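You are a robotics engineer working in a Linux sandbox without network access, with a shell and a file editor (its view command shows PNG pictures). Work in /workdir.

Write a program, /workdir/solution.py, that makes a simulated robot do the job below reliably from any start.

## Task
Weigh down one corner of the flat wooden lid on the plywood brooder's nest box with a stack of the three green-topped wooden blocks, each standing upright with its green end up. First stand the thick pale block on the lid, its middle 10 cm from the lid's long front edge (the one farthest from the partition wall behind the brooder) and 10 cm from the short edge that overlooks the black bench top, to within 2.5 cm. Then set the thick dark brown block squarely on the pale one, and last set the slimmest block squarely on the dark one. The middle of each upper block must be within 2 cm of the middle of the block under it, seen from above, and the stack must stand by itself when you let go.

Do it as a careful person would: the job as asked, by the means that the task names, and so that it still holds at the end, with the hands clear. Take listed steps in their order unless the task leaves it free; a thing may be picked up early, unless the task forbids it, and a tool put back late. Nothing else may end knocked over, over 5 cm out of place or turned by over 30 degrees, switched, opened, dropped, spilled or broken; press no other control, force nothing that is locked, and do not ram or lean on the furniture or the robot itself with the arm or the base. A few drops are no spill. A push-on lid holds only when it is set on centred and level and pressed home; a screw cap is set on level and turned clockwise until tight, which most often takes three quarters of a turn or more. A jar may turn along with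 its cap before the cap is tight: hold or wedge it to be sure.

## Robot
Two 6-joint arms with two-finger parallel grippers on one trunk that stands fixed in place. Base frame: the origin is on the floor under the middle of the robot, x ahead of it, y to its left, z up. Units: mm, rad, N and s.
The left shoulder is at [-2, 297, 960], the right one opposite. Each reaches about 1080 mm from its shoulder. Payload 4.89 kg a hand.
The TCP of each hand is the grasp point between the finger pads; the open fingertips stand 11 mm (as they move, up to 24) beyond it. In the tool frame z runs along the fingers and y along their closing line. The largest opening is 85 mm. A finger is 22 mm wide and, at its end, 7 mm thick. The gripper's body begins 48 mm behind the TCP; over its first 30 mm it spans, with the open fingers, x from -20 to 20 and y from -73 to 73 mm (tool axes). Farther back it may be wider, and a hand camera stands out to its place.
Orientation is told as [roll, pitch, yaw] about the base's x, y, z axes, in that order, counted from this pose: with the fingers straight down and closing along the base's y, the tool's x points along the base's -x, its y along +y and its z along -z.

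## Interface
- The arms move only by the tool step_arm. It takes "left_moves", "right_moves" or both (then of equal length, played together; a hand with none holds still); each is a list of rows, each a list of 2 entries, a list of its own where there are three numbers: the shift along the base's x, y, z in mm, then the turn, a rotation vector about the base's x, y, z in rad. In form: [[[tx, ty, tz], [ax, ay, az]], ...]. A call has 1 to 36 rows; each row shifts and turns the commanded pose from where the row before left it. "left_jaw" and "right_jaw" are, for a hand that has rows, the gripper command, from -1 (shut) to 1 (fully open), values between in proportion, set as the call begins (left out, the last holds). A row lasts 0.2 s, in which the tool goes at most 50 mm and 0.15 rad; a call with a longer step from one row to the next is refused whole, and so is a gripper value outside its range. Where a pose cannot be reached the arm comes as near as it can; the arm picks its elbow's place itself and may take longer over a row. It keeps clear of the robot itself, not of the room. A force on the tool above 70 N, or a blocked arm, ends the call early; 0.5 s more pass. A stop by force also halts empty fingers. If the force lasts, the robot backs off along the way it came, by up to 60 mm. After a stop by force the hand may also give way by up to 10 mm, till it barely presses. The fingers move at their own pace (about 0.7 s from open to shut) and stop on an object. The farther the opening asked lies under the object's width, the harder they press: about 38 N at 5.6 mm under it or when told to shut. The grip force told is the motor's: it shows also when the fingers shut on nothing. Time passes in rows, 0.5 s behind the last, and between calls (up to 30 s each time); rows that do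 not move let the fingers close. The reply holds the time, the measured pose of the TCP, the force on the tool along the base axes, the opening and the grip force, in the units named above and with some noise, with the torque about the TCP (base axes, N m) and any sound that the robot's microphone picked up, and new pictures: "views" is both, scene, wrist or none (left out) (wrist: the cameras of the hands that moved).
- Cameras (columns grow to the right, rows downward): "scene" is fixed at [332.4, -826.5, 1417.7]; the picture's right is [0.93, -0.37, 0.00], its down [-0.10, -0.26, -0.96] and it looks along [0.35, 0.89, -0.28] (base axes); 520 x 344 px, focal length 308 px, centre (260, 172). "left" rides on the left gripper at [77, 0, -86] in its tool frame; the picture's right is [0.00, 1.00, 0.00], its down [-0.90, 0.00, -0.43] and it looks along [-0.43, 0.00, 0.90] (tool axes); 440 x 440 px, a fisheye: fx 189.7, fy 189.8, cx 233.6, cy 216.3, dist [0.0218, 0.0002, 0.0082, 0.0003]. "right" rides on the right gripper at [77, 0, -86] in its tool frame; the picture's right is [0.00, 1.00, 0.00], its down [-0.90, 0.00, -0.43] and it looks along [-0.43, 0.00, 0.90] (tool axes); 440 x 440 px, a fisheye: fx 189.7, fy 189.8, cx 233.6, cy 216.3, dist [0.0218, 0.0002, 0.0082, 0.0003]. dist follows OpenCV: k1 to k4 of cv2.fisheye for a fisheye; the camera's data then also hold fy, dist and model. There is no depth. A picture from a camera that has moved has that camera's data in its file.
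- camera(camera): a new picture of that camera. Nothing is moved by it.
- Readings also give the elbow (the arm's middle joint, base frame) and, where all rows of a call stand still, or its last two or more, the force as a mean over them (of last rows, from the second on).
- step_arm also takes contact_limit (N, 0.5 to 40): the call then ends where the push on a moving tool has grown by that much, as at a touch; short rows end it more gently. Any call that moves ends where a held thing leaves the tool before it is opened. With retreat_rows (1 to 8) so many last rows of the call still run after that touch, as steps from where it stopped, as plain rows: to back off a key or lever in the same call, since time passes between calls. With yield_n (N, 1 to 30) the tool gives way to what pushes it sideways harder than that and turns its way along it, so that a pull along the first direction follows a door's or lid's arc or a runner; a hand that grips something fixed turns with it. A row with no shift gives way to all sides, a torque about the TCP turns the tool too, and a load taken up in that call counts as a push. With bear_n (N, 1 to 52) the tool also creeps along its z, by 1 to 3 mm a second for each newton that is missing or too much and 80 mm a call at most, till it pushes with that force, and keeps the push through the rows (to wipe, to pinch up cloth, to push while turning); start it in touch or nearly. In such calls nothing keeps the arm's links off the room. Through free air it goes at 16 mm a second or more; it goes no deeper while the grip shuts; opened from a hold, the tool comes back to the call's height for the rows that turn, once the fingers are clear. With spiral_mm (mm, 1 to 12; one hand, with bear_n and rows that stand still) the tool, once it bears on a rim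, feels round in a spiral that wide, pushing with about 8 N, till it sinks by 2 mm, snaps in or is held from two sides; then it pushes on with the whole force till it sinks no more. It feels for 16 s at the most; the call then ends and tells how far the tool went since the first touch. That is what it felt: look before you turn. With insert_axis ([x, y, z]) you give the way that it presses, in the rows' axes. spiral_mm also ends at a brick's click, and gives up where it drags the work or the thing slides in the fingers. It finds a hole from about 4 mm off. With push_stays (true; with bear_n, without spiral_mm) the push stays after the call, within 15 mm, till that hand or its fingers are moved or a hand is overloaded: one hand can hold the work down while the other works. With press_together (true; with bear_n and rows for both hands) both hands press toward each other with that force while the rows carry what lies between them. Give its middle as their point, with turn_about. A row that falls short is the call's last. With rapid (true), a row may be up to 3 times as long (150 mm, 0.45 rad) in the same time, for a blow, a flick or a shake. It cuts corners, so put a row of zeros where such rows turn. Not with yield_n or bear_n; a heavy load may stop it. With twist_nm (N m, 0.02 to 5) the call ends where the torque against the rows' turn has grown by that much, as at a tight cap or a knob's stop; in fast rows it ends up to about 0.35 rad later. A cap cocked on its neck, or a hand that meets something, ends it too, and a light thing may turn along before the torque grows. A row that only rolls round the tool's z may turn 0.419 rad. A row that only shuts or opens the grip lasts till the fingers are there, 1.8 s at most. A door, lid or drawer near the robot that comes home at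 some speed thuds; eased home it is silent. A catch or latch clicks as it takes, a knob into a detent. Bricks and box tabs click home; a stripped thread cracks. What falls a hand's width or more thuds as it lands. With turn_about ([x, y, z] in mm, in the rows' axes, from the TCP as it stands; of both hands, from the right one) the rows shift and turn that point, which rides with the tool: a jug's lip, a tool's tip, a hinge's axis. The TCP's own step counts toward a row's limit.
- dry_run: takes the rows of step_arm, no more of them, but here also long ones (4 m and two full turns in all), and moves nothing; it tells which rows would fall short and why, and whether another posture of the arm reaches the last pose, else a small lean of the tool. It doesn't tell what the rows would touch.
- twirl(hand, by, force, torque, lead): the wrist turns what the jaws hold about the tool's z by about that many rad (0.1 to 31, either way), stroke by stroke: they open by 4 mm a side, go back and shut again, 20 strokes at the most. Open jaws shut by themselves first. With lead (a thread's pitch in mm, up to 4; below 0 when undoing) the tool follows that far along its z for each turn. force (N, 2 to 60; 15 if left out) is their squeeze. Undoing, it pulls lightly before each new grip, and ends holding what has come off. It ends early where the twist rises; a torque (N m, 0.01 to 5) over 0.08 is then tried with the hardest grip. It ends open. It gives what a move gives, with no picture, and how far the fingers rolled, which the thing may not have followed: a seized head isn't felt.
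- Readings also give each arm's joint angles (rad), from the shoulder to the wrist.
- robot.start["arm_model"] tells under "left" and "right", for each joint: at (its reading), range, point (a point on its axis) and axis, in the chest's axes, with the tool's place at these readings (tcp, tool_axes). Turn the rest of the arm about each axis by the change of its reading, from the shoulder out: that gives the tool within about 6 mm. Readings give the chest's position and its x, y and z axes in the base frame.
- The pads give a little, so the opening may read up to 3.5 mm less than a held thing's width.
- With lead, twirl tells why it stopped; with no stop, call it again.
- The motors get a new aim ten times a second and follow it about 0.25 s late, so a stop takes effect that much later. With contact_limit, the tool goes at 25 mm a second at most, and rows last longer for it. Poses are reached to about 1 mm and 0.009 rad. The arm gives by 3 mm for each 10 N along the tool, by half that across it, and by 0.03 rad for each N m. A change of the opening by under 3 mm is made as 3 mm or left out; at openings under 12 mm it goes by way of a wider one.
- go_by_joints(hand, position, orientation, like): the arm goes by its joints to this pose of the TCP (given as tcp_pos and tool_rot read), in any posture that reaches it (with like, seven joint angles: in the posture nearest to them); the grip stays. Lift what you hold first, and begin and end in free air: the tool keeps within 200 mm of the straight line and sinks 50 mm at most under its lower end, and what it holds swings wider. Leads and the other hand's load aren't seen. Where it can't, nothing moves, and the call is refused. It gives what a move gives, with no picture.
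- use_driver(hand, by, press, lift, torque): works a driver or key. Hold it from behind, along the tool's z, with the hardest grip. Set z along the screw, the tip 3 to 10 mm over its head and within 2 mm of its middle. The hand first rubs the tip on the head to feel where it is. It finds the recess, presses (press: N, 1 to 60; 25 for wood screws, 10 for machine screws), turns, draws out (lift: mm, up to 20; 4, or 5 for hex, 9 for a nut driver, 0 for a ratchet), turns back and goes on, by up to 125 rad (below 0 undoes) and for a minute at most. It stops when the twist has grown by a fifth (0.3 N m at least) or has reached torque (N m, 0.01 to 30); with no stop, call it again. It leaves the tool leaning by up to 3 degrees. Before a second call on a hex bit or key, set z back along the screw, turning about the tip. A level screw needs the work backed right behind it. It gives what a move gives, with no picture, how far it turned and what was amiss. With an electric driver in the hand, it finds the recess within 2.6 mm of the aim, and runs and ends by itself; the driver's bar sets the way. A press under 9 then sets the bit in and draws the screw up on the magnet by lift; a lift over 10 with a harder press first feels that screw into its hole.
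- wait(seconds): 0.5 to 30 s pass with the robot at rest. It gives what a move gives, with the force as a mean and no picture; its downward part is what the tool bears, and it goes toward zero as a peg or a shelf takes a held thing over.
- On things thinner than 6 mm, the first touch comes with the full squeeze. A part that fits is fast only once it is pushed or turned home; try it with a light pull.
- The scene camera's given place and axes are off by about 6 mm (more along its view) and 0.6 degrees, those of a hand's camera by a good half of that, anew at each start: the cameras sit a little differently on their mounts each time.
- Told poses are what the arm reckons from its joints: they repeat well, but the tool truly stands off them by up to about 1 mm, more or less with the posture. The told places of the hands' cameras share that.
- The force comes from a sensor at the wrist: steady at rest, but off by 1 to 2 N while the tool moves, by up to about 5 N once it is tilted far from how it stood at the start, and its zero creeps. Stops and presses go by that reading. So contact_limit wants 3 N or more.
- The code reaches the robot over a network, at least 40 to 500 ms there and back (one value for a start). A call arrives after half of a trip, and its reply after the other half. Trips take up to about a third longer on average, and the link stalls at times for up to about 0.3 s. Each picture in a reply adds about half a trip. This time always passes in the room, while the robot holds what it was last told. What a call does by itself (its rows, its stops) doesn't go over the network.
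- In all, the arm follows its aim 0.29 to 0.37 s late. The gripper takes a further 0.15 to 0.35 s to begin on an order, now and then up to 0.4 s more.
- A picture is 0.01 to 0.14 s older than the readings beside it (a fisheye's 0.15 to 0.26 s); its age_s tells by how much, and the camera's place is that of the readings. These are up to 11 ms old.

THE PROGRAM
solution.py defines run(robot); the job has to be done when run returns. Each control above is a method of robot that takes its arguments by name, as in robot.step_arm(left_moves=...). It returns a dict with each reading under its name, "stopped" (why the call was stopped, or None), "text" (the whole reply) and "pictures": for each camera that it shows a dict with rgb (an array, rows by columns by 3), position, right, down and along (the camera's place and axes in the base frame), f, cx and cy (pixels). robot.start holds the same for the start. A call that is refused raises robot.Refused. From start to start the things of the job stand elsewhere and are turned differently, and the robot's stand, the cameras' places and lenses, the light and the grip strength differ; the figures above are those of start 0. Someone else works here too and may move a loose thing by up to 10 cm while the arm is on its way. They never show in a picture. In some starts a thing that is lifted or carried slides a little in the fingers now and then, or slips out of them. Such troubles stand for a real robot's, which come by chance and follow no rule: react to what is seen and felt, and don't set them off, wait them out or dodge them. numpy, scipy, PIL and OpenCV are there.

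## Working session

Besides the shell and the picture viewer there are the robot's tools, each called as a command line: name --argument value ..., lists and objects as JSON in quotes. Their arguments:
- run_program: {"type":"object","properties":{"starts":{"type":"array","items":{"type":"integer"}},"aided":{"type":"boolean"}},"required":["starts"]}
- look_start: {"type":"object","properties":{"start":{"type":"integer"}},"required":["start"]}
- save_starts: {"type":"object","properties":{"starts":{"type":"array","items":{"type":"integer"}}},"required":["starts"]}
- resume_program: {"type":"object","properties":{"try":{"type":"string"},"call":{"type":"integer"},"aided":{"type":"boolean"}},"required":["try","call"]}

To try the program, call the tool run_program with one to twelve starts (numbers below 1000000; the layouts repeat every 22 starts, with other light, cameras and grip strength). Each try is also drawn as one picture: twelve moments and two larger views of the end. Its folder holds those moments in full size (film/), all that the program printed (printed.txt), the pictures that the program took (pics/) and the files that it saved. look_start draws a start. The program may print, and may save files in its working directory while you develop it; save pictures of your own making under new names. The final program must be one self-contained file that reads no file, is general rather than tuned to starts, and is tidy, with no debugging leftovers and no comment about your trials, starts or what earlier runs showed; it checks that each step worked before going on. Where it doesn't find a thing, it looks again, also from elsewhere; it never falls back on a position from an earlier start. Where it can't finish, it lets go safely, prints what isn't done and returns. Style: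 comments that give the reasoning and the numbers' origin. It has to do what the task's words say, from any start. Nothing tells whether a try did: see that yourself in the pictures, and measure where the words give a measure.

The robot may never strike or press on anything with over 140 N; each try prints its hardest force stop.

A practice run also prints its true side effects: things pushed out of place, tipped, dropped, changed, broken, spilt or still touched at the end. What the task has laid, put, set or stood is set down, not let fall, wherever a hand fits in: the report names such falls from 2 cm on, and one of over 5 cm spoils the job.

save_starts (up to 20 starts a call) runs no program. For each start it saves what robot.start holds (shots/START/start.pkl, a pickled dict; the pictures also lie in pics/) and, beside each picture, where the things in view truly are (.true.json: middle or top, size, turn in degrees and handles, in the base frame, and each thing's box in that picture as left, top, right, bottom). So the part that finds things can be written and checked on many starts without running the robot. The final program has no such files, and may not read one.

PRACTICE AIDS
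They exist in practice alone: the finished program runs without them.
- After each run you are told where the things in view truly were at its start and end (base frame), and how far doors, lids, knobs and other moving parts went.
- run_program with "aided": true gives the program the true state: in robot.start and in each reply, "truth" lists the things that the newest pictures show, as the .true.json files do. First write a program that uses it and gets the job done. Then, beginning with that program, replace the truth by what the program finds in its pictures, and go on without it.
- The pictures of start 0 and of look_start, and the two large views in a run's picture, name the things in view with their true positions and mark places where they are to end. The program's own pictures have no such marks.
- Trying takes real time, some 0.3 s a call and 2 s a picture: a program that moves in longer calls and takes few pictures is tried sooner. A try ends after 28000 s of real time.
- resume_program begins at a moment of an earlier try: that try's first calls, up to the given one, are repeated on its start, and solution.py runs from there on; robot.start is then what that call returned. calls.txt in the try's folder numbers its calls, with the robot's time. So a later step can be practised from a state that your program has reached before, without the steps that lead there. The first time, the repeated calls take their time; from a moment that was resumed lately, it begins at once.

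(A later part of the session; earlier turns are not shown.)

```bash
cd /workdir && cat src/b_vision.py
```

```text
# ------------------------------------------------------------------------------------------------
# Pictures: everything is found by laying an outline of known shape on the edges in the pictures
# ------------------------------------------------------------------------------------------------

BRIGHTER, DARKER, ANY_COLOUR = 1, -1, 0  # how the inside of an outline differs from its outside
CLEAR_STEP = 12.0  # a step of so many grey levels stands well above the cameras' grain


class View:
    """One picture of a hand's fisheye camera, with the hand's pose and opening at the time."""

    def __init__(self, picture, tool, opening):
        self.told = Pose(np.array(picture["position"], float),
                         np.column_stack([picture[k] for k in ("right", "down", "along")]))
        self.pose, self.tool, self.opening = self.told, tool, opening
        self.focal = np.array([picture["f"], picture["fy"]])
        self.centre = np.array([picture["cx"], picture["cy"]])
        # OpenCV's fisheye model as a table, so that it can be read both ways.
        self.angles = np.linspace(0, 1.6, 161)
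        self.radii = self.angles * np.polyval([*picture["dist"][::-1], 1], self.angles ** 2)
        self.rgb = cv2.GaussianBlur(np.asarray(picture["rgb"], np.float32), (0, 0), 0.7)

    def remount(self, offset):
        """Puts the camera where it truly sits: `offset` (tool axes) from its told place."""
        self.pose = self.told.shifted(self.tool.axes @ offset)

    def showing(self, grey):
        """The same view with a grey picture in place of its own."""
        view = copy.copy(self)
        view.rgb = np.dstack([grey] * 3)
        return view

    def project(self, points):
        local = self.pose.to_local(points)
        aside = np.hypot(local[..., 0], local[..., 1]) + 1e-9
        radius = np.interp(np.arctan2(aside, local[..., 2]), self.angles, self.radii)
        return self.centre + self.focal * local[..., :2] * (radius / aside)[..., None]

    def on_level(self, pixels, height):
        """Where the pixels' rays meet a level plane under the camera (far off if they rise)."""
        flat = (pixels - self.centre) / self.focal
        angle = np.interp(np.linalg.norm(flat, axis=-1, keepdims=True), self.radii, self.angles)
        rays = np.concatenate([unit(flat) * np.sin(angle), np.cos(angle)], -1) @ self.pose.axes.T
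        return self.pose.pos + rays * (height - self.pose.pos[2]) / np.minimum(rays[..., 2:], -1e-3)

    def colours(self, pixels):
        flat = pixels.reshape(-1, 2).astype(np.float32)
        sheet = np.resize(flat, (len(flat) // 1024 + 1, 1024, 2))  # remap takes no long rows
        found = cv2.remap(self.rgb, sheet, None, cv2.INTER_LINEAR)
        return found.reshape(-1, 3)[:len(flat)].reshape(*pixels.shape[:-1], 3)

    def sees(self, points):
        """Which points lie inside the lens's 63 degree circle and not behind the gripper."""
        local = self.pose.to_local(points)
        seen = local[..., 2] > np.cos(np.radians(63)) * np.linalg.norm(local, axis=-1)
        if self.opening is None:
            return seen
        eye = self.tool.to_local(self.pose.pos)
        ray = self.tool.to_local(points) - eye
        pad = self.opening / 2
        for x in (15, -15):  # the gripper's two flat sides: palm, pad and outer link
            share = (x - eye[0]) / np.minimum(ray[..., 0], -1e-6)
            y, z = np.abs(eye[1] + share * ray[..., 1]), eye[2] + share * ray[..., 2]
            front = np.interp(y, [pad - 25, pad - 3, pad - 2, pad + 10, pad + 11, 75, 90],
                              [-52, -22, 15, 15, -8, -20, -100])
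            seen &= (share > 1) | (z > front)
        return seen


def rectangle(centre, a, b, spacing):
    """Outline of a face with half sides a and b that looks along a x b.

    An outline is an array (3, n, 3): points on the edges, the same 1 mm along their edge, and the
    same 1 mm into the face. Corners are left out, as blur rounds them.
    """
    centre, a, b = (np.array(v, float) for v in (centre, a, b))
    sides = []
    for out, along in ((a, b), (b, -a), (-a, -b), (-b, a)):
        count = int(2 * np.linalg.norm(along) / spacing) + 1
        points = centre + out + np.linspace(-0.88, 0.88, count)[:, None] * along
        sides.append(np.stack([points, points + unit(along), points - unit(out)]))
    return np.concatenate(sides, 1)


def cuboid(centre, half_sides, spacing):
    half = np.diag(half_sides)
    return np.concatenate([rectangle(centre + s * half[k], s * half[k - 2], half[k - 1], spacing)
                           for k in range(3) for s in (1, -1)], 1)


def top_outline(block, spacing):
    return rectangle((0, 0, 0), (block.width / 2, 0, 0), (0, block.width / 2, 0), spacing)


def block_outline(block, spacing):
    half = block.width / 2
    return cuboid((0, 0, -block.length / 2), (half, half, block.length / 2), spacing)


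def nudged(outline, nudge):
    """The outline under one or many nudges: each a shift followed by a rotation vector."""
    turn = Rotation.from_rotvec(nudge[..., 3:]).as_matrix()
    return np.einsum("...ij,knj->k...ni", turn, outline, optimize=True) + nudge[..., None, :3]


def nudge_pose(nudge):
    return Pose(nudge[:3], Rotation.from_rotvec(nudge[3:]).as_matrix())


def edge_pixels(view, outline):
    """An outline's pixels, their inward normals, and which belong to faces that the camera sees."""
    pixels, onward, inward = view.project(outline)
    along = unit(onward - pixels)
    normals = np.stack([along[..., 1], -along[..., 0]], -1)
    facing = np.sum(normals * (inward - pixels), -1) > 0
    return pixels, normals, facing & view.sees(outline[0])


def contrast(difference, colour):
    if colour == ANY_COLOUR:
        return np.linalg.norm(difference, axis=-1) / 2
    return colour * difference.mean(-1)


def vote(step):
    """A step's vote for an edge. It levels off, so that one glaring edge can't outvote the rest."""
    return step / (np.abs(step) + CLEAR_STEP)


def search_outline(views, outline, pose, colour, **ranges):
    """The pose on a grid round `pose` (ranges x, y, z, rx, ry, rz in its axes) with most votes."""
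    axes = [ranges.get(name, [0.0]) for name in ("x", "y", "z", "rx", "ry", "rz")]
    nudges = np.array(list(itertools.product(*axes)))
    placed = pose.to_base(nudged(outline, nudges))
    votes, voters = 0.0, 10.0  # ten blank votes keep a mostly hidden outline from winning
    for view in views:
        pixels, normals, seen = edge_pixels(view, placed)
        step = view.colours(pixels + 1.5 * normals) - view.colours(pixels - 1.5 * normals)
        votes, voters = votes + np.sum(seen * vote(contrast(step, colour)), -1), voters + seen.sum(-1)
    return pose @ nudge_pose(nudges[np.argmax(votes / voters)])


def fit_outline(views, outline, pose, colour, spread, reaches=(4, 2)):
    """Draws the outline onto the strongest edges within `reaches` pixels, one reach after another.

    `spread` tells for each part of a nudge how far it may be off (0: not at all). Returns the
    pose and its quality: the share of the visible points that end within a pixel of an edge.
    """
    spread = np.array(spread, float)
    state = np.zeros(6)

    def misses(state):
        points = pose.to_base(nudged(outline[:1], state * spread))[0]
        return np.concatenate([np.sum((view.project(points[seen]) - edge) * normals, -1)
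                               for view, seen, edge, normals in matches])

    def residuals(state):
        miss = misses(state)  # far misses are other things' edges and count for little
        return np.concatenate([weights * miss / (1 + (4 * miss / reach) ** 2) ** 0.4, state])

    for reach in reaches:
        offsets = np.arange(-reach - 1, reach + 1.1, 0.25)
        matches, weights = [], []
        for view in views:
            pixels, normals, seen = edge_pixels(view, pose.to_base(nudged(outline, state * spread)))
            pixels, normals = pixels[seen], normals[seen]
            across = view.colours(pixels[:, None] + offsets[:, None] * normals[:, None])
            steps = contrast(across[:, 8:] - across[:, :-8], colour)  # over two pixels
            best = steps.argmax(1)
            matches.append((view, seen, pixels + offsets[best + 4, None] * normals, normals))
            is_peak = (best > 0) & (best < steps.shape[1] - 1)
            weights.append(is_peak * np.clip(steps.max(1) / CLEAR_STEP, 0, 1))
        weights = np.concatenate(weights)
        if len(weights) < 20:
            return pose, 0.0
        state = least_squares(residuals, state, xtol=1e-3, ftol=1e-4).x
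    return pose @ nudge_pose(state * spread), np.mean((weights > 0.3) & (np.abs(misses(state)) < 1))


def find_rectangles(views, centre, radius, size, pitch, colour, allowed=lambda points: True):
    """Level rectangles of a size at centre's height: the best for each yaw, as (votes, pose)."""
    ticks = np.arange(-radius, radius, pitch)
    grid = np.stack([*np.meshgrid(ticks, ticks, indexing="ij"), np.zeros((len(ticks),) * 2)], -1)
    half = np.round(np.array(size) / 2 / pitch).astype(int)
    found = []
    for yaw in np.arange(0, np.pi, 2 / half.max()):  # corners move two cells from yaw to yaw
        points = Pose(centre, upright_axes(yaw)).to_base(grid)
        edges = np.zeros((2, *grid.shape[:2]), np.float32)
        for view in views:
            flat, seen = view.colours(view.project(points)), view.sees(points)
            for k in range(2):
                step = contrast(np.roll(flat, -1, k) - np.roll(flat, 1, k), colour)
                edges[k] += seen * vote(step / 2) / len(views)
        votes = 0.0
        for k, window in enumerate(((2 * half[1] + 1, 1), (1, 2 * half[0] + 1))):
            side = cv2.blur(edges[k], window)
            # Into the rectangle a signed step rises on the near side and falls on the far one.
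            far = np.roll(side, -half[k], k) * (1 if colour == ANY_COLOUR else -1)
            votes = votes + (np.roll(side, half[k], k) + far) / 4
        votes = np.where(allowed(points), votes, -1)
        inner = np.s_[half[0] + 1:-half[0] - 1, half[1] + 1:-half[1] - 1]
        best = np.unravel_index(votes[inner].argmax(), votes[inner].shape)
        found.append((votes[inner][best], Pose(points[inner][best], upright_axes(yaw))))
    return sorted(found, key=lambda f: -f[0])


def find_mount_offset(views):
    """How far a hand's camera sits from its told place, from where it sees the open fingertips.

    The told place is several mm off, and a thick block leaves only 6 mm beside each finger.
    """
    view = copy.copy(views[-1])
    view.pose, view.opening = view.told, None
    view.rgb = np.max([v.rgb for v in views], 0)  # only the fingers stay dark in all pictures
    # The tips are 22 x 7 mm, 85 mm apart and end 11 mm beyond the TCP; glare eats 0.5 mm of them.
    tips = np.concatenate([cuboid((0, y, -8), (10.5, 3, 18), 2) for y in (46, -46)], 1)
    tips = tips[:, tips[0, :, 2] > -10]
    grid = np.arange(-14, 15, 2.0)
    tool = search_outline([view], tips, view.tool, DARKER, x=grid, y=grid, z=grid)
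    tool, quality = fit_outline([view], tips, tool, DARKER, (5, 5, 5, 0, 0, 0))
    return -view.tool.to_local(tool.pos) if quality > 0.4 else np.zeros(3)


BOX_TOP = rectangle((-LID_SIZE[0] / 2, LID_SIZE[1] / 2, 0), (LID_SIZE[0] / 2 + RIM, 0, 0),
                    (0, LID_SIZE[1] / 2 + RIM, 0), 8)


def fit_lid(views, lid):
    """The lid's frame, from the two bright edges of the nest box that meet at its corner."""
    near = BOX_TOP[:, (BOX_TOP[0, :, 0] > 0) | (BOX_TOP[0, :, 1] < 0)]
    lid, quality = fit_outline(views, near, lid, BRIGHTER, (20, 20, 20, 0, 0, 0.1), (8, 4, 2))
    return lid if quality > 0.5 else None


def find_lid(views):
    """Looks for the nest box's lit top within the arms' reach, between the chest and the hands."""
    found = [find_rectangles(views, np.array([800.0, 150.0, height]), 700, LID_SIZE + 2 * RIM, 10,
                             BRIGHTER)[0] for height in range(1100, 1320, 20)]
    top = max(found, key=lambda f: f[0])[1]
    if top.axes[:, 1] @ top.pos < 0:  # the robot stands in front, so the wall is away from it
        top = top @ Pose(np.zeros(3), upright_axes(np.pi))
    return fit_lid(views, Pose(top.at(LID_SIZE[0] / 2, -LID_SIZE[1] / 2, 0), top.axes))


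def green_patches(view, height):
    """The middle of each block-sized green patch, were it level at that height."""
    red, green, blue = np.moveaxis(cv2.GaussianBlur(view.rgb, (0, 0), 1), -1, 0)
    # The paint's green is 1.12 times the mean of its red and blue, in warm light as in cold.
    mask = (green > 0.525 * (red + blue) + 1) & (green > 0.97 * red)
    mask = cv2.morphologyEx(mask.astype(np.uint8), cv2.MORPH_OPEN, np.ones((3, 3), np.uint8))
    patches = []
    for contour in cv2.findContours(mask, cv2.RETR_EXTERNAL, cv2.CHAIN_APPROX_NONE)[0]:
        moments = cv2.moments(view.on_level(contour[:, 0], height)[:, None, :2].astype(np.float32))
        area = moments["m00"]
        if 30 ** 2 < area < 130 ** 2:
            patches.append(np.array([moments["m10"] / area, moments["m01"] / area, height]))
    return patches


def green_share(view, block):
    """How much of a standing block's top looks painted; no wood has as much green as red."""
    ticks = np.linspace(-0.36, 0.36, 5) * block.width
    points = np.array([block.pose.at(x, y, 0) for x in ticks for y in ticks])
    colours = view.colours(view.project(points))[view.sees(points)]
    return np.sum(colours[:, 1] > 0.96 * colours[:, 0]) / max(len(colours), 1)


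def around(span, step):
    return np.arange(-span, span + step / 2, step)


def best_of(fits, least):
    """Of some (result, quality) pairs the best result, or None if none has the least quality."""
    return max([(None, least), *fits], key=lambda fit: fit[1])[0]


def fit_block(views, block, yaws=(0.0,)):
    """A resting block within 12 mm of its supposed place, by all its edges; and the fit's quality."""
    middle = Pose(block.middle, np.eye(3))
    inner = middle.inverse() @ block.pose
    middle = search_outline(views, inner.to_base(block_outline(block, 9)), middle, ANY_COLOUR,
                            x=around(12, 2), y=around(12, 2), z=around(4, 2), rz=yaws)
    middle, quality = fit_outline(views, inner.to_base(block_outline(block, 3)), middle, ANY_COLOUR,
                                  (5, 5, 3, 0, 0, 0.1), (3, 2))
    return replace(block, pose=middle @ inner), quality


def fit_top(view, block, span, turn):
    """A standing block within `span` mm and `turn` degrees, by its green top; and the quality."""
    # The paint has 1.1 times as much green as red, wood and bench 0.7 to 0.85 times. The second
    # term holds down wood that is so bright that it fades toward white.
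    red, green = view.rgb[..., 0], view.rgb[..., 1]
    paint = [view.showing(np.maximum(np.minimum(green - 0.85 * red, 3 * (green - red) + 20), -5))]
    pose = search_outline(paint, top_outline(block, 8), block.pose, BRIGHTER,
                          x=around(span, 3), y=around(span, 3), rz=np.radians(around(turn, 5)))
    pose, quality = fit_outline(paint, top_outline(block, 3), pose, BRIGHTER, (10, 10, 1, 0, 0, 0.2), (5, 3))
    block = replace(block, pose=pose)
    return block, quality * green_share(view, block)


def locate(view, block, widely=False):
    """The block as measured from close by, or None if it isn't near its supposed place."""
    if block.upright:
        span, turn = (36, 45) if widely else (24, 10)  # past 36 mm it would have left the stack
        fits = [fit_block([view], guess) for guess in (block, fit_top(view, block, span, turn)[0])]
        return best_of([fit for fit in fits if green_share(view, fit[0]) > 0.8], 0.6)
    return best_of([fit_block([view], block, np.radians(around(24 if widely else 8, 4)))], 0.55)


def still_there(view, block):
    """Whether the block is where the fingers expect it, to the room that they have beside it."""
    seen, quality = fit_block([view], block)
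    return quality > 0.5 and apart(seen.middle, block.middle) < 6


def find_standing(views, lid, surface, size, others):
    """A block of that size that stands green end up on the surface, besides the `others`; or None."""
    area, height = surface
    view = views[-1]
    places = [place for place in green_patches(view, lid.pos[2] + height + size[1])
              if within(area, lid.to_local(place)) and all(apart(place, b.pose.pos) > 40 for b in others)]
    return best_of([fit_top(view, Block(Pose(place, np.eye(3)), *size), 12, 45) for place in places], 0.65)


def green_band(views, block):
    """How much greener the block's last 3 mm and its end face look than the wood next to them."""
    gains = [0.0]
    for view, k in itertools.product(views, range(4)):
        face = block.turned(k).pose
        if unit(view.pose.pos - face.at(block.width / 2, 0, 0)) @ face.axes[:, 0] > 0.2:
            points = np.array([[face.at(block.width / 2, y * block.width, z) for y in around(0.4, 0.05)]
                               for z in (0, -1.5, -3, -12)])
            if view.sees(points).all():
                colours = view.colours(view.project(points)).mean(1)
                greenness = colours[:, 1] / (colours[:, 0] + 5)
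                gains.append(greenness[:3].max() - greenness[3])
    return np.mean(gains)


def find_fallen(views, lid, surface, size, others):
    """A block of that size on its side or on its green end, besides the `others`; or None."""
    (area, floor), (width, length) = surface, size
    radius = np.linalg.norm(np.subtract(*area)) / 2 + length / 2
    guesses = []
    for height in (width, length):
        centre = lid.at(*np.mean(area, 0), floor + height)
        tops = find_rectangles(views, centre, radius, (width + length - height, width), 3, ANY_COLOUR,
                               lambda p: within(area, lid.to_local(p))
                               & np.all([apart(p, b.middle) > 45 for b in others], axis=0))
        for _, top in tops[:5]:
            yaw = np.arctan2(top.axes[1, 0], top.axes[0, 0])
            axes = lying_axes(yaw) if height == width else top.axes @ END_OVER_END
            guesses.append(Block(Pose(top.pos - height / 2 * UP + length / 2 * axes[:, 2], axes), *size))
    block, quality = max((fit_block(views, guess) for guess in guesses), key=lambda fit: fit[1])
    if abs(block.pose.axes[2, 2]) < 0.5:
        turned = replace(block, pose=block.pose @ Pose(-length * UP, END_OVER_END))
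        block = max(block, turned, key=lambda b: green_band(views, b))
    return block if quality > 0.5 else None


def side_brightness(views, block):
    """How light the block's wood is on its upright faces, which all get much the same light."""
    levels = []
    for view, k in itertools.product(views, range(4)):
        face = block.turned(k).pose
        points = np.array([face.at(block.width / 2, y, z) for y in (-15, 0, 15) for z in (-20, -35, -50)])
        if abs(face.axes[2, 0]) < 0.5 and unit(view.pose.pos - points[4]) @ face.axes[:, 0] > 0.25:
            levels.extend(view.colours(view.project(points))[view.sees(points), 1])
    return np.median(levels) if levels else np.nan


def find_held(view, block):
    """The block in the fingers, which may have slid down and swung about the pads; or None."""
    across = view.tool.axes[:, 1]
    ahead = unit(np.cross(across, UP))
    pads = Pose(view.tool.pos, np.column_stack([ahead, across, np.cross(ahead, across)]))
    held = pads.inverse() @ block.pose
    whole = held.to_base(block_outline(replace(block, width=block.width - 0.7), 2))  # glare narrows it

    def free_part(pose):
        """The edges in sight, less those beside the pads, which the fingers' own outline would draw."""
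        placed = pose.to_base(whole)
        x, y, _ = view.tool.to_local(placed[0]).T
        return whole[:, edge_pixels(view, placed)[2] & ((x > 24) | (np.abs(y) < block.width / 2 - 8))]

    outline = free_part(pads)
    if outline.shape[1] < 30:
        return None
    # In a picture of how unlike the block's wood each pixel is, edges in the background vanish.
    pixels, normals, _ = edge_pixels(view, pads.to_base(outline))
    wood = np.median(view.colours(pixels + 12 * normals), 0)
    unlike = view.showing(np.minimum(np.linalg.norm(view.rgb - wood, axis=-1), 30))
    fits = []
    for picture, colour in ((unlike, DARKER), (view, ANY_COLOUR)):
        moved = search_outline([picture], outline, pads, colour, z=np.arange(-66, 8.0), ry=np.radians(around(16, 2)))
        drift = 0.3 + np.linalg.norm(moved.pos - pads.pos) / 10  # a long slide isn't quite straight
        fits.append(fit_outline([view], free_part(moved), moved, ANY_COLOUR,
                                (drift, 1, 10, 0.005, 0.06, 0.005), (4, 2)))
    moved = best_of(fits, 0.5)
    return moved and replace(block, pose=moved @ held)
```

```bash
cd /workdir && cat src/c_plan.py
```

```text
# ------------------------------------------------------------------------------------------------
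# Planning: the robot keeps clear of itself only, so its links are checked against the room here
# ------------------------------------------------------------------------------------------------

# The arms' build, from the joint axes in robot.start["arm_model"].
SHOULDERS = {"left": np.array([60.0, 420.0, 960.0]), "right": np.array([60.0, -420.0, 960.0])}
OTHER = {"left": "right", "right": "left"}
UPPER_ARM, FOREARM, SIDE_STEP, WRIST_LINK, HAND = 425.0, 392.0, 134.0, 100.0, 242.0
CAMERA = (77, 0, -86)  # in the tool's frame
SHUT_TIP = (11, 0, 24)  # likewise: the edge of the shut fingertips that a tilted hand touches with

# Spheres (x, y, z, radius in the tool's frame) that cover the open fingers, and the whole hand.
FINGER_SPHERES = [(x * face, y * side, z, r) for side in (1, -1) for face in (1, -1)
                  for x, y, z, r in ((6, 47.5, 6, 5), (6, 48, -5, 5.5), (5, 50, -17, 7.5), (9, 54, -33, 11))]
HAND_SPHERES = np.array(
    FINGER_SPHERES
    + [(x, y, z, 12) for x in (8, -8) for y in (61, -61) for z in (-48, -68)]  # knuckles
    + [(0, y * side, z, r) for side in (1, -1) for y, z, r in ((20, -72, 24), (45, -85, 20))]  # palm
    + [(0, 0, z, 41) for z in (-105, -135, -165, -195, -225, -250, -275)]  # body and wrist
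    + [(77, 0, -96, 19), (55, 0, -98, 12), (-60, 0, -100, 27)])  # camera, its mount, the plug

GRIP_GAP = 4.0  # least room at a grip: close looks and poses are good to about 2 mm
WAY_GAP = 12.0  # least room on the way
ARM_GAP = 20.0  # added toward the other arm, which the robot itself keeps its distance from
STAND_OFF = 55.0  # drawn back so far along its fingers, the open hand is 15 mm clear of a block
LINK_DEPTH = 25.0  # the finger links meet a wide block that reaches farther behind the TCP
FIRM_GRIP = 35.0  # a block goes up to the lid only with the pads at least so far under its top
HOVER = 18.0  # height from which a block is felt down
CARRY = 60.0  # height at which it passes over things...
SLIDE_ROOM = 45.0  # ...so that it still clears them if it slides to the fingers' very ends

# Places on the bench, in the lid's frame.
INNER_BENCH = (120, 160), (400, 290)  # the area that is well off its edges and the brooder's walls
EASY_PLACE = (200, 190)  # where most grips reach
NOOKS = [(170, 245), (145, 245), (200, 245), (170, 220), (145, 220), (200, 220)]


def arm_spheres(side, pos, axes):
    """The arm, elbow up, for n tool poses: reach to spare (n), sphere centres (n, k, 3), radii (k)."""
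    sign, shoulder = (1 if side == "left" else -1), SHOULDERS[side]
    fingers = axes[:, :, 2]
    wrist3 = pos - HAND * fingers
    out = apart(wrist3, shoulder)
    swing = (np.arctan2(wrist3[:, 1] - shoulder[1], wrist3[:, 0] - shoulder[0])
             + sign * np.arcsin(np.minimum(SIDE_STEP / out, 1)))
    ahead = np.column_stack([np.cos(swing), np.sin(swing), 0 * swing])
    left = np.cross(UP, ahead)
    link = unit(np.cross(fingers, left))
    wrist2 = wrist3 - WRIST_LINK * link
    wrist1 = wrist2 + sign * SIDE_STEP * left
    forward, upward = np.sum((wrist1 - shoulder) * ahead, 1), wrist1[:, 2] - shoulder[2]
    stretch = np.hypot(forward, upward)
    bend = np.arccos(np.clip((stretch ** 2 - UPPER_ARM ** 2 - FOREARM ** 2) / (2 * UPPER_ARM * FOREARM), -1, 1))
    lean = np.arctan2(forward, upward) - np.arctan2(FOREARM * np.sin(bend), UPPER_ARM + FOREARM * np.cos(bend))
    elbow = shoulder + UPPER_ARM * (np.sin(lean)[:, None] * ahead + np.cos(lean)[:, None] * UP)
    pitch = np.arctan2(link[:, 2], np.sum(link * ahead, 1)) + lean + bend
    roll = np.arccos(np.clip(-np.sum(link * axes[:, :, 0], 1), -1, 1))
    # Inside the joints' ranges, away from the postures in which two joints line up, and with the
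    # hand not so far outward that it folds against the forearm.
    outward = sign * left
    fold = np.sum(fingers * outward, 1)
    possible = ((out > 1.3 * SIDE_STEP) & (fold > -0.96) & (fold < 0.8)
                & (bend < 2.7) & (np.abs(lean) < 1.55) & (pitch > -1.05) & (pitch < 4.65) & (roll < 2.95))
    spare = np.where(possible, UPPER_ARM + FOREARM - stretch, -np.inf)

    # Each link's ends, its number of spheres and their radius, which takes in the joint housings.
    links = [(wrist3 + 12 * link, wrist2 - 28 * link, 6, 42), (wrist2, wrist1, 5, 42),
             (wrist1, elbow, 10, 70), (elbow, elbow - 150 * outward, 3, 72),
             (elbow - 138 * outward, shoulder - 138 * outward, 8, 72)]
    centres = [pos[:, None] + np.einsum("nij,kj->nki", axes, HAND_SPHERES[:, :3])]
    centres += [np.linspace(a, b, count, axis=1) for a, b, count, _ in links]
    radii = [HAND_SPHERES[:, 3]] + [np.full(count, radius) for _, _, count, radius in links]
    return spare, np.concatenate(centres, 1), np.concatenate(radii)


def sweep(a, b):
    """Places and axes of the tool every 12 mm and 0.05 rad on the straight way from a to b."""
    turn = turn_between(a, b)
    count = int(max(np.linalg.norm(b.pos - a.pos) / 12, np.linalg.norm(turn) / 0.05)) + 2
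    share = np.linspace(0, 1, count)[:, None]
    return a.pos + share * (b.pos - a.pos), Rotation.from_rotvec(share * turn).as_matrix() @ a.axes


def stood_off(tool):
    return tool.shifted(-STAND_OFF * tool.axes[:, 2])


@functools.cache
def grips(width, length):
    """Ways to hold a block across its y, as (cost, tool pose in the block's frame).

    The top of the stack is in reach only for a hand tilted by about 60 degrees, so that tilt comes
    first; the others serve for blocks that lie or stand awkwardly. Pads far from the green end and
    deep on the faces leave most room for a slide.
    """
    side_face = rectangle((0, 0, -length / 2), (width / 2, 0, 0), (0, 0, length / 2), 1)[0]
    corners = np.array([(x * width / 2, 0, z) for x in (1, -1) for z in (0, -length)])
    found = []
    for tilt, from_end in itertools.product(
            (0, 20, 35, 50, 55, 60, 65, 70, 80, 90, 105, 120, 140, -70, -90, -110, -130, -50), (47, 35, 23, 17)):
        below = from_end if abs(tilt) <= 90 else length - from_end
        for depth in np.arange(width / 2, 10, -1):
            grip = Pose(np.array([np.sign(tilt) * (depth - width / 2), 0, -below]), tool_axes(heading(0), tilt))
            x, _, z = grip.to_local(np.concatenate([side_face, corners])).T
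            if not np.any((np.abs(x) < 20) & (z < -LINK_DEPTH)):
                found.append((abs(tilt - 60) / 15 - from_end / 8 - depth / 12, grip))
                break
    return found


class Room:
    """What one arm has to keep clear of: the furniture, some blocks and the other arm."""

    def __init__(self, side, lid, blocks, other_tool):
        self.side, self.lid = side, lid
        self.boxes = [(lid, low, high) for low, high in FURNITURE] + [block.box for block in blocks]
        _, centres, self.other_radii = arm_spheres(OTHER[side], other_tool.pos[None], other_tool.axes[None])
        self.other_centres = centres[0]

    def distance(self, points):
        to_boxes = np.min([box_distance(box, points) for box in self.boxes], 0)
        to_arm = (cdist(points.reshape(-1, 3), self.other_centres) - self.other_radii).min(1)
        return np.minimum(to_boxes, to_arm.reshape(to_boxes.shape) - ARM_GAP)

    def gaps(self, pos, axes, load=None):
        """The room round each sphere at each tool pose. `load` is a block, in the tool's frame."""
        spare, centres, radii = arm_spheres(self.side, pos, axes)
        if load:
            edges = pos[:, None] + np.einsum("nij,kj->nki", axes, load.pose.to_base(block_outline(load, 40)[0]))
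            centres = np.concatenate([centres, edges, edges - SLIDE_ROOM * UP], 1)
            radii = np.concatenate([radii, np.zeros(2 * edges.shape[1])])
        return np.where(spare[:, None] > 4, self.distance(centres) - radii, -np.inf)  # no locked elbow

    def gap(self, tool):
        return self.gaps(tool.pos[None], tool.axes[None]).min()

    def gap_to_leave(self, tool):
        return min(map(self.gap, (tool.shifted(HOVER * UP), tool, stood_off(tool))))

    def raised(self, tool):
        """The pose CARRY higher, or as much of that as the arm reaches."""
        poses = (tool.shifted(rise * UP) for rise in np.arange(CARRY, 0, -3))
        return next((pose for pose in poses if self.gap(pose) > -np.inf), tool)

    def entry(self, tool):
        """Where a carry toward that pose ends: above it; on the lid also 130 mm short of it, since
        from there the camera sees the stack past the load."""
        return self.raised(tool).shifted(130 * self.lid.axes[:, 0] * (tool.pos[2] > self.lid.pos[2]))

    def holds(self, block, least):
        """The grips that can take or leave a resting block with the least room or more.

        Returns {index in grips(): (cost, the block told by the side that the grip faces)}.
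        """
        options = grips(block.width, block.length)
        toward = level(block.middle - SHOULDERS[self.side])
        best = {}
        for side in map(block.turned, range(4)):
            tools = [side.pose @ grip for _, grip in options]
            poses = [pose for tool in tools for pose in (tool, stood_off(tool), tool.shifted((HOVER + 4) * UP))]
            gaps = self.gaps(np.array([p.pos for p in poses]), np.array([p.axes for p in poses]))
            for index, gap in enumerate(gaps.reshape(len(tools), -1).min(1)):
                # Room counts up to 12 mm; beyond that, a hand that points away from its shoulder.
                cost = -min(gap, 12) / 3 - tools[index].axes[:, 1] @ np.cross(UP, toward)
                if gap > least and (index not in best or cost < best[index][0]):
                    best[index] = cost, side
        return best

    def leaving_pose(self, load, target, grip):
        """The tool's pose that sets the load on the target, though it has slid from its grip."""
        planned = target.pose @ grip
        swing = turn_between(planned, target.pose @ load.pose.inverse())
        underside = load.pose.to_base(target.pose.to_local(target.underside))
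        # A swing under 3 degrees is within the picture's error; a larger one is undone as far as
        # there is room, since a block that is left on one edge walks off as it settles.
        for share in (0.8, 0.4, 0) if np.linalg.norm(swing) > np.radians(3) else (0,):
            axes = Rotation.from_rotvec(share * swing).as_matrix() @ planned.axes
            tool = Pose(target.underside - axes @ underside, axes)
            if self.gap_to_leave(tool) > GRIP_GAP:
                break
        return tool

    def route(self, start, goal, load=None):
        """Poses that lead from start to goal by clear straight ways, or None."""
        ends = self.gaps(np.array([start.pos, goal.pos]), np.array([start.axes, goal.axes]), load)
        least = np.minimum(WAY_GAP, ends.min(0) - 2)  # what is near a thing at an end may stay so
        if least.min() == -np.inf:
            return None
        clear = functools.cache(lambda a, b: np.all(self.gaps(*sweep(a, b), load) >= least))

        def above(pose):
            lid = self.lid.pos[2]
            heights = sorted([max(start.pos[2], goal.pos[2]), lid + 150]) + [lid, lid - 100, lid + 260]
            return [pose.shifted((z - pose.pos[2]) * UP) for z in heights if z > pose.pos[2] + 20]

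        firsts = [[start]] + [[pose] for pose in above(start)]
        if load and start.pos[2] < self.lid.pos[2] < goal.pos[2]:
            # A block that falls far can tumble off the bench. So it stays low near the open edges,
            # and goes up in the nook between the nest box and the run.
            nooks = [start.shifted((self.lid.at(x, y, 0) - start.to_base(load.middle)) * (1, 1, 0)) for x, y in NOOKS]
            firsts = [[low, high] for low in nooks for high in above(low)[:2]] + firsts[1:] + firsts[:1]
        # Failing a simple way, the hand turns in the open over the bench, if need be the long way round.
        turn = turn_between(start, goal)
        halfway = [Rotation.from_rotvec(t / 2).as_matrix() @ start.axes for t in (turn, turn - 2 * np.pi * unit(turn))]
        hubs = [[Pose(self.lid.at(*place), axes) for axes in (start.axes, half, goal.axes)]
                for place in ((280, 150, 0), (280, 120, 180), (280, -50, 100), (450, 120, 100), (200, -100, 300))
                for half in halfway]
        for hub, first, last in itertools.product([[]] + hubs, firsts, [goal] + above(goal)):
            path = list(dict.fromkeys([start, *first, *hub, last, goal]))
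            if all(clear(a, b) for a, b in zip(path, path[1:])):
                return path[1:]
        return None

    def viewpoints(self, block):
        """Poses from which the hand's camera has a free view of the block's top and front."""
        toward = level(block.middle - SHOULDERS[self.side])
        sides = np.concatenate([block.pose.axes.T, -block.pose.axes.T])
        for ahead, tilt in itertools.product((level(sides[np.argmax(sides @ toward)]), toward), (60, 40, 15)):
            axes = tool_axes(ahead, tilt)
            # 240 mm from the camera and well aside of the fingers; from farther if out of reach.
            close = block.middle - axes @ (120, 0, 155)
            for back, lower in itertools.product(range(0, 300, 40), (0, 20)):
                pose = Pose(close - back * toward - lower * UP, axes)
                sight = np.linspace(pose.at(*CAMERA), block.middle, 20)
                sight = sight[box_distance(block.box, sight) > 10]
                if self.gap(pose) > WAY_GAP and self.distance(sight).min() > 10:
                    yield pose
                    break


def choose_site(room):
    """The foot of the stack: square with the lid, or turned toward the arm where reach is short."""
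    width, length = SIZES["slim"]
    grip = min(grips(width, length), key=lambda option: option[0])[1]
    height = sum(length for _, length in SIZES.values())
    for yaw in (0.0, 0.18, 0.35):
        site = room.lid @ Pose(np.array([*GOAL, 0]), upright_axes(np.pi / 2 + yaw))
        if room.gap(site.shifted((height + CARRY) * UP) @ grip) > 0:
            break
    return site


@dataclass(eq=False)
class Move:
    """One pick and place. Source and target are told by the block's side that the grip faces."""
    room: Room
    grip: Pose
    source: Block
    target: Block

    def has_way(self):
        start, end = self.room.raised(self.source.pose @ self.grip), self.room.entry(self.target.pose @ self.grip)
        return self.room.route(start, end, replace(self.source, pose=self.grip.inverse())) is not None


def clear_of(block, others, least):
    edges = block.pose.to_base(block_outline(block, 15)[0])
    return all(box_distance(other.box, edges).min() > least for other in others)


def bench_spots(lid, block, others, standing):
    """Places on the inner bench where the block can stand, or else lie, with room for a finger."""
    attitudes = [np.eye(3)] if standing else [lying_axes(yaw) for yaw in np.arange(8) * np.pi / 4]
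    height = block.length if standing else block.width
    spots = [replace(block, pose=lid @ Pose((x, y, BENCH + height / 2) + axes[:, 2] * block.length / 2, axes))
             for x in (150, 210, 270, 330, 385) for y in (180, 255) for axes in attitudes]
    return [spot for spot in spots if clear_of(spot, others, 30)]


def plan(rooms, block, others, goals):
    """The first move of the shortest chain that brings the block to one of the goals, or None.

    A block that no one grip can bring there is first stood on the bench, and one that can't be
    stood up in one go either is first laid down another way, twice at most.
    """
    lid, options = rooms[0].lid, grips(block.width, block.length)
    # A block never ends just where it is aimed, so a stop on the way needs some room to spare.
    holds = functools.cache(lambda room, place: room.holds(place, GRIP_GAP + 3 * (place in stops)))
    stops, stages = [], [dict.fromkeys(goals, 0.0)]  # stages[n]: places n moves from a goal, with costs

    def moves(source, stage):
        found = []
        for room, (target, cost) in itertools.product(rooms, stages[stage].items()):
            for index, (take_cost, take_side) in holds(room, source).items():
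                grip_cost, grip = options[index]
                firm = source.upright and grip.pos[2] <= -FIRM_GRIP
                if (firm or not on_lid(lid, target)) and index in holds(room, target):
                    leave_cost, leave_side = holds(room, target)[index]
                    turn = 3 - np.sum(take_side.pose.axes * leave_side.pose.axes)  # 0 to 4
                    effort = turn + apart(source.middle, target.middle) / 300 + 3 * rooms.index(room)
                    found.append((cost + grip_cost + take_cost + leave_cost + effort, target,
                                  Move(room, grip, take_side, leave_side)))
        return sorted(found, key=lambda option: option[0])

    @functools.cache
    def first_move(source, stage):
        onward = (move for _, target, move in moves(source, stage) if not stage or first_move(target, stage - 1))
        return next((move for move in itertools.islice(onward, 12) if move.has_way()), None)

    for standing in (True, False, False):
        if move := first_move(block, len(stages) - 1):
            return move
        if len(stages) < 3:
            stops += bench_spots(lid, block, others, standing)
        stages.append({stop: found[0][0] for stop in stops if (found := moves(stop, len(stages) - 1))})
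    return first_move(block, len(stages) - 1)


def plan_pull(rooms, block):
    """How the shut fingertips can draw a block that no grip reaches into the open, by its top.

    Returns the arm's room, the tool's pose as it touches and the shift; or None.
    """
    lid, yaws = rooms[0].lid, np.arange(16) * np.pi / 8
    top = 2 * block.middle - block.underside
    waist = block.pose.to_base(block_outline(block, 15)[0])
    waist[:, 2] = block.underside[2] + 50  # so that room round it counts up to 50 mm

    def merit(shift):
        return rooms[0].distance(waist + shift).min() - apart(top + shift, lid.at(*EASY_PLACE, 0)) / 2

    def helps(shift):
        halfway, now = (rooms[0].distance(waist + share * shift).min() for share in (0.5, 0))
        to_the_edge = lid.to_local(top + shift)[1] < min(lid.to_local(top)[1], INNER_BENCH[0][1])
        return merit(shift) > merit(0) + 10 and halfway > min(now, 5) and not to_the_edge

    shifts = filter(helps, [length * heading(yaw) for length in (40, 75) for yaw in yaws])
    for shift in sorted(shifts, key=merit, reverse=True):
        found = []
        # Pressed behind its middle, a block slides; pressed ahead of it, it may tip over instead.
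        for room, yaw, tilt, lead in itertools.product(rooms, yaws, (15, 30, 45), (-0.3, 0, 0.3)):
            axes = tool_axes(heading(yaw), tilt)
            tool = Pose(top + lead * block.width * unit(shift) - axes @ SHUT_TIP, axes)
            gaps = [room.gaps(*sweep(pose, pose.shifted(shift))) for pose in (tool, tool.shifted(CARRY * UP))]
            gap = np.array(gaps)[..., len(FINGER_SPHERES):].min()
            if gap > 2 * GRIP_GAP:
                found.append(((room, tool, shift), min(gap, 15) - 15 * lead - tilt / 15 - 3 * rooms.index(room)))
        if found:
            return best_of(found, -np.inf)
    return None
```

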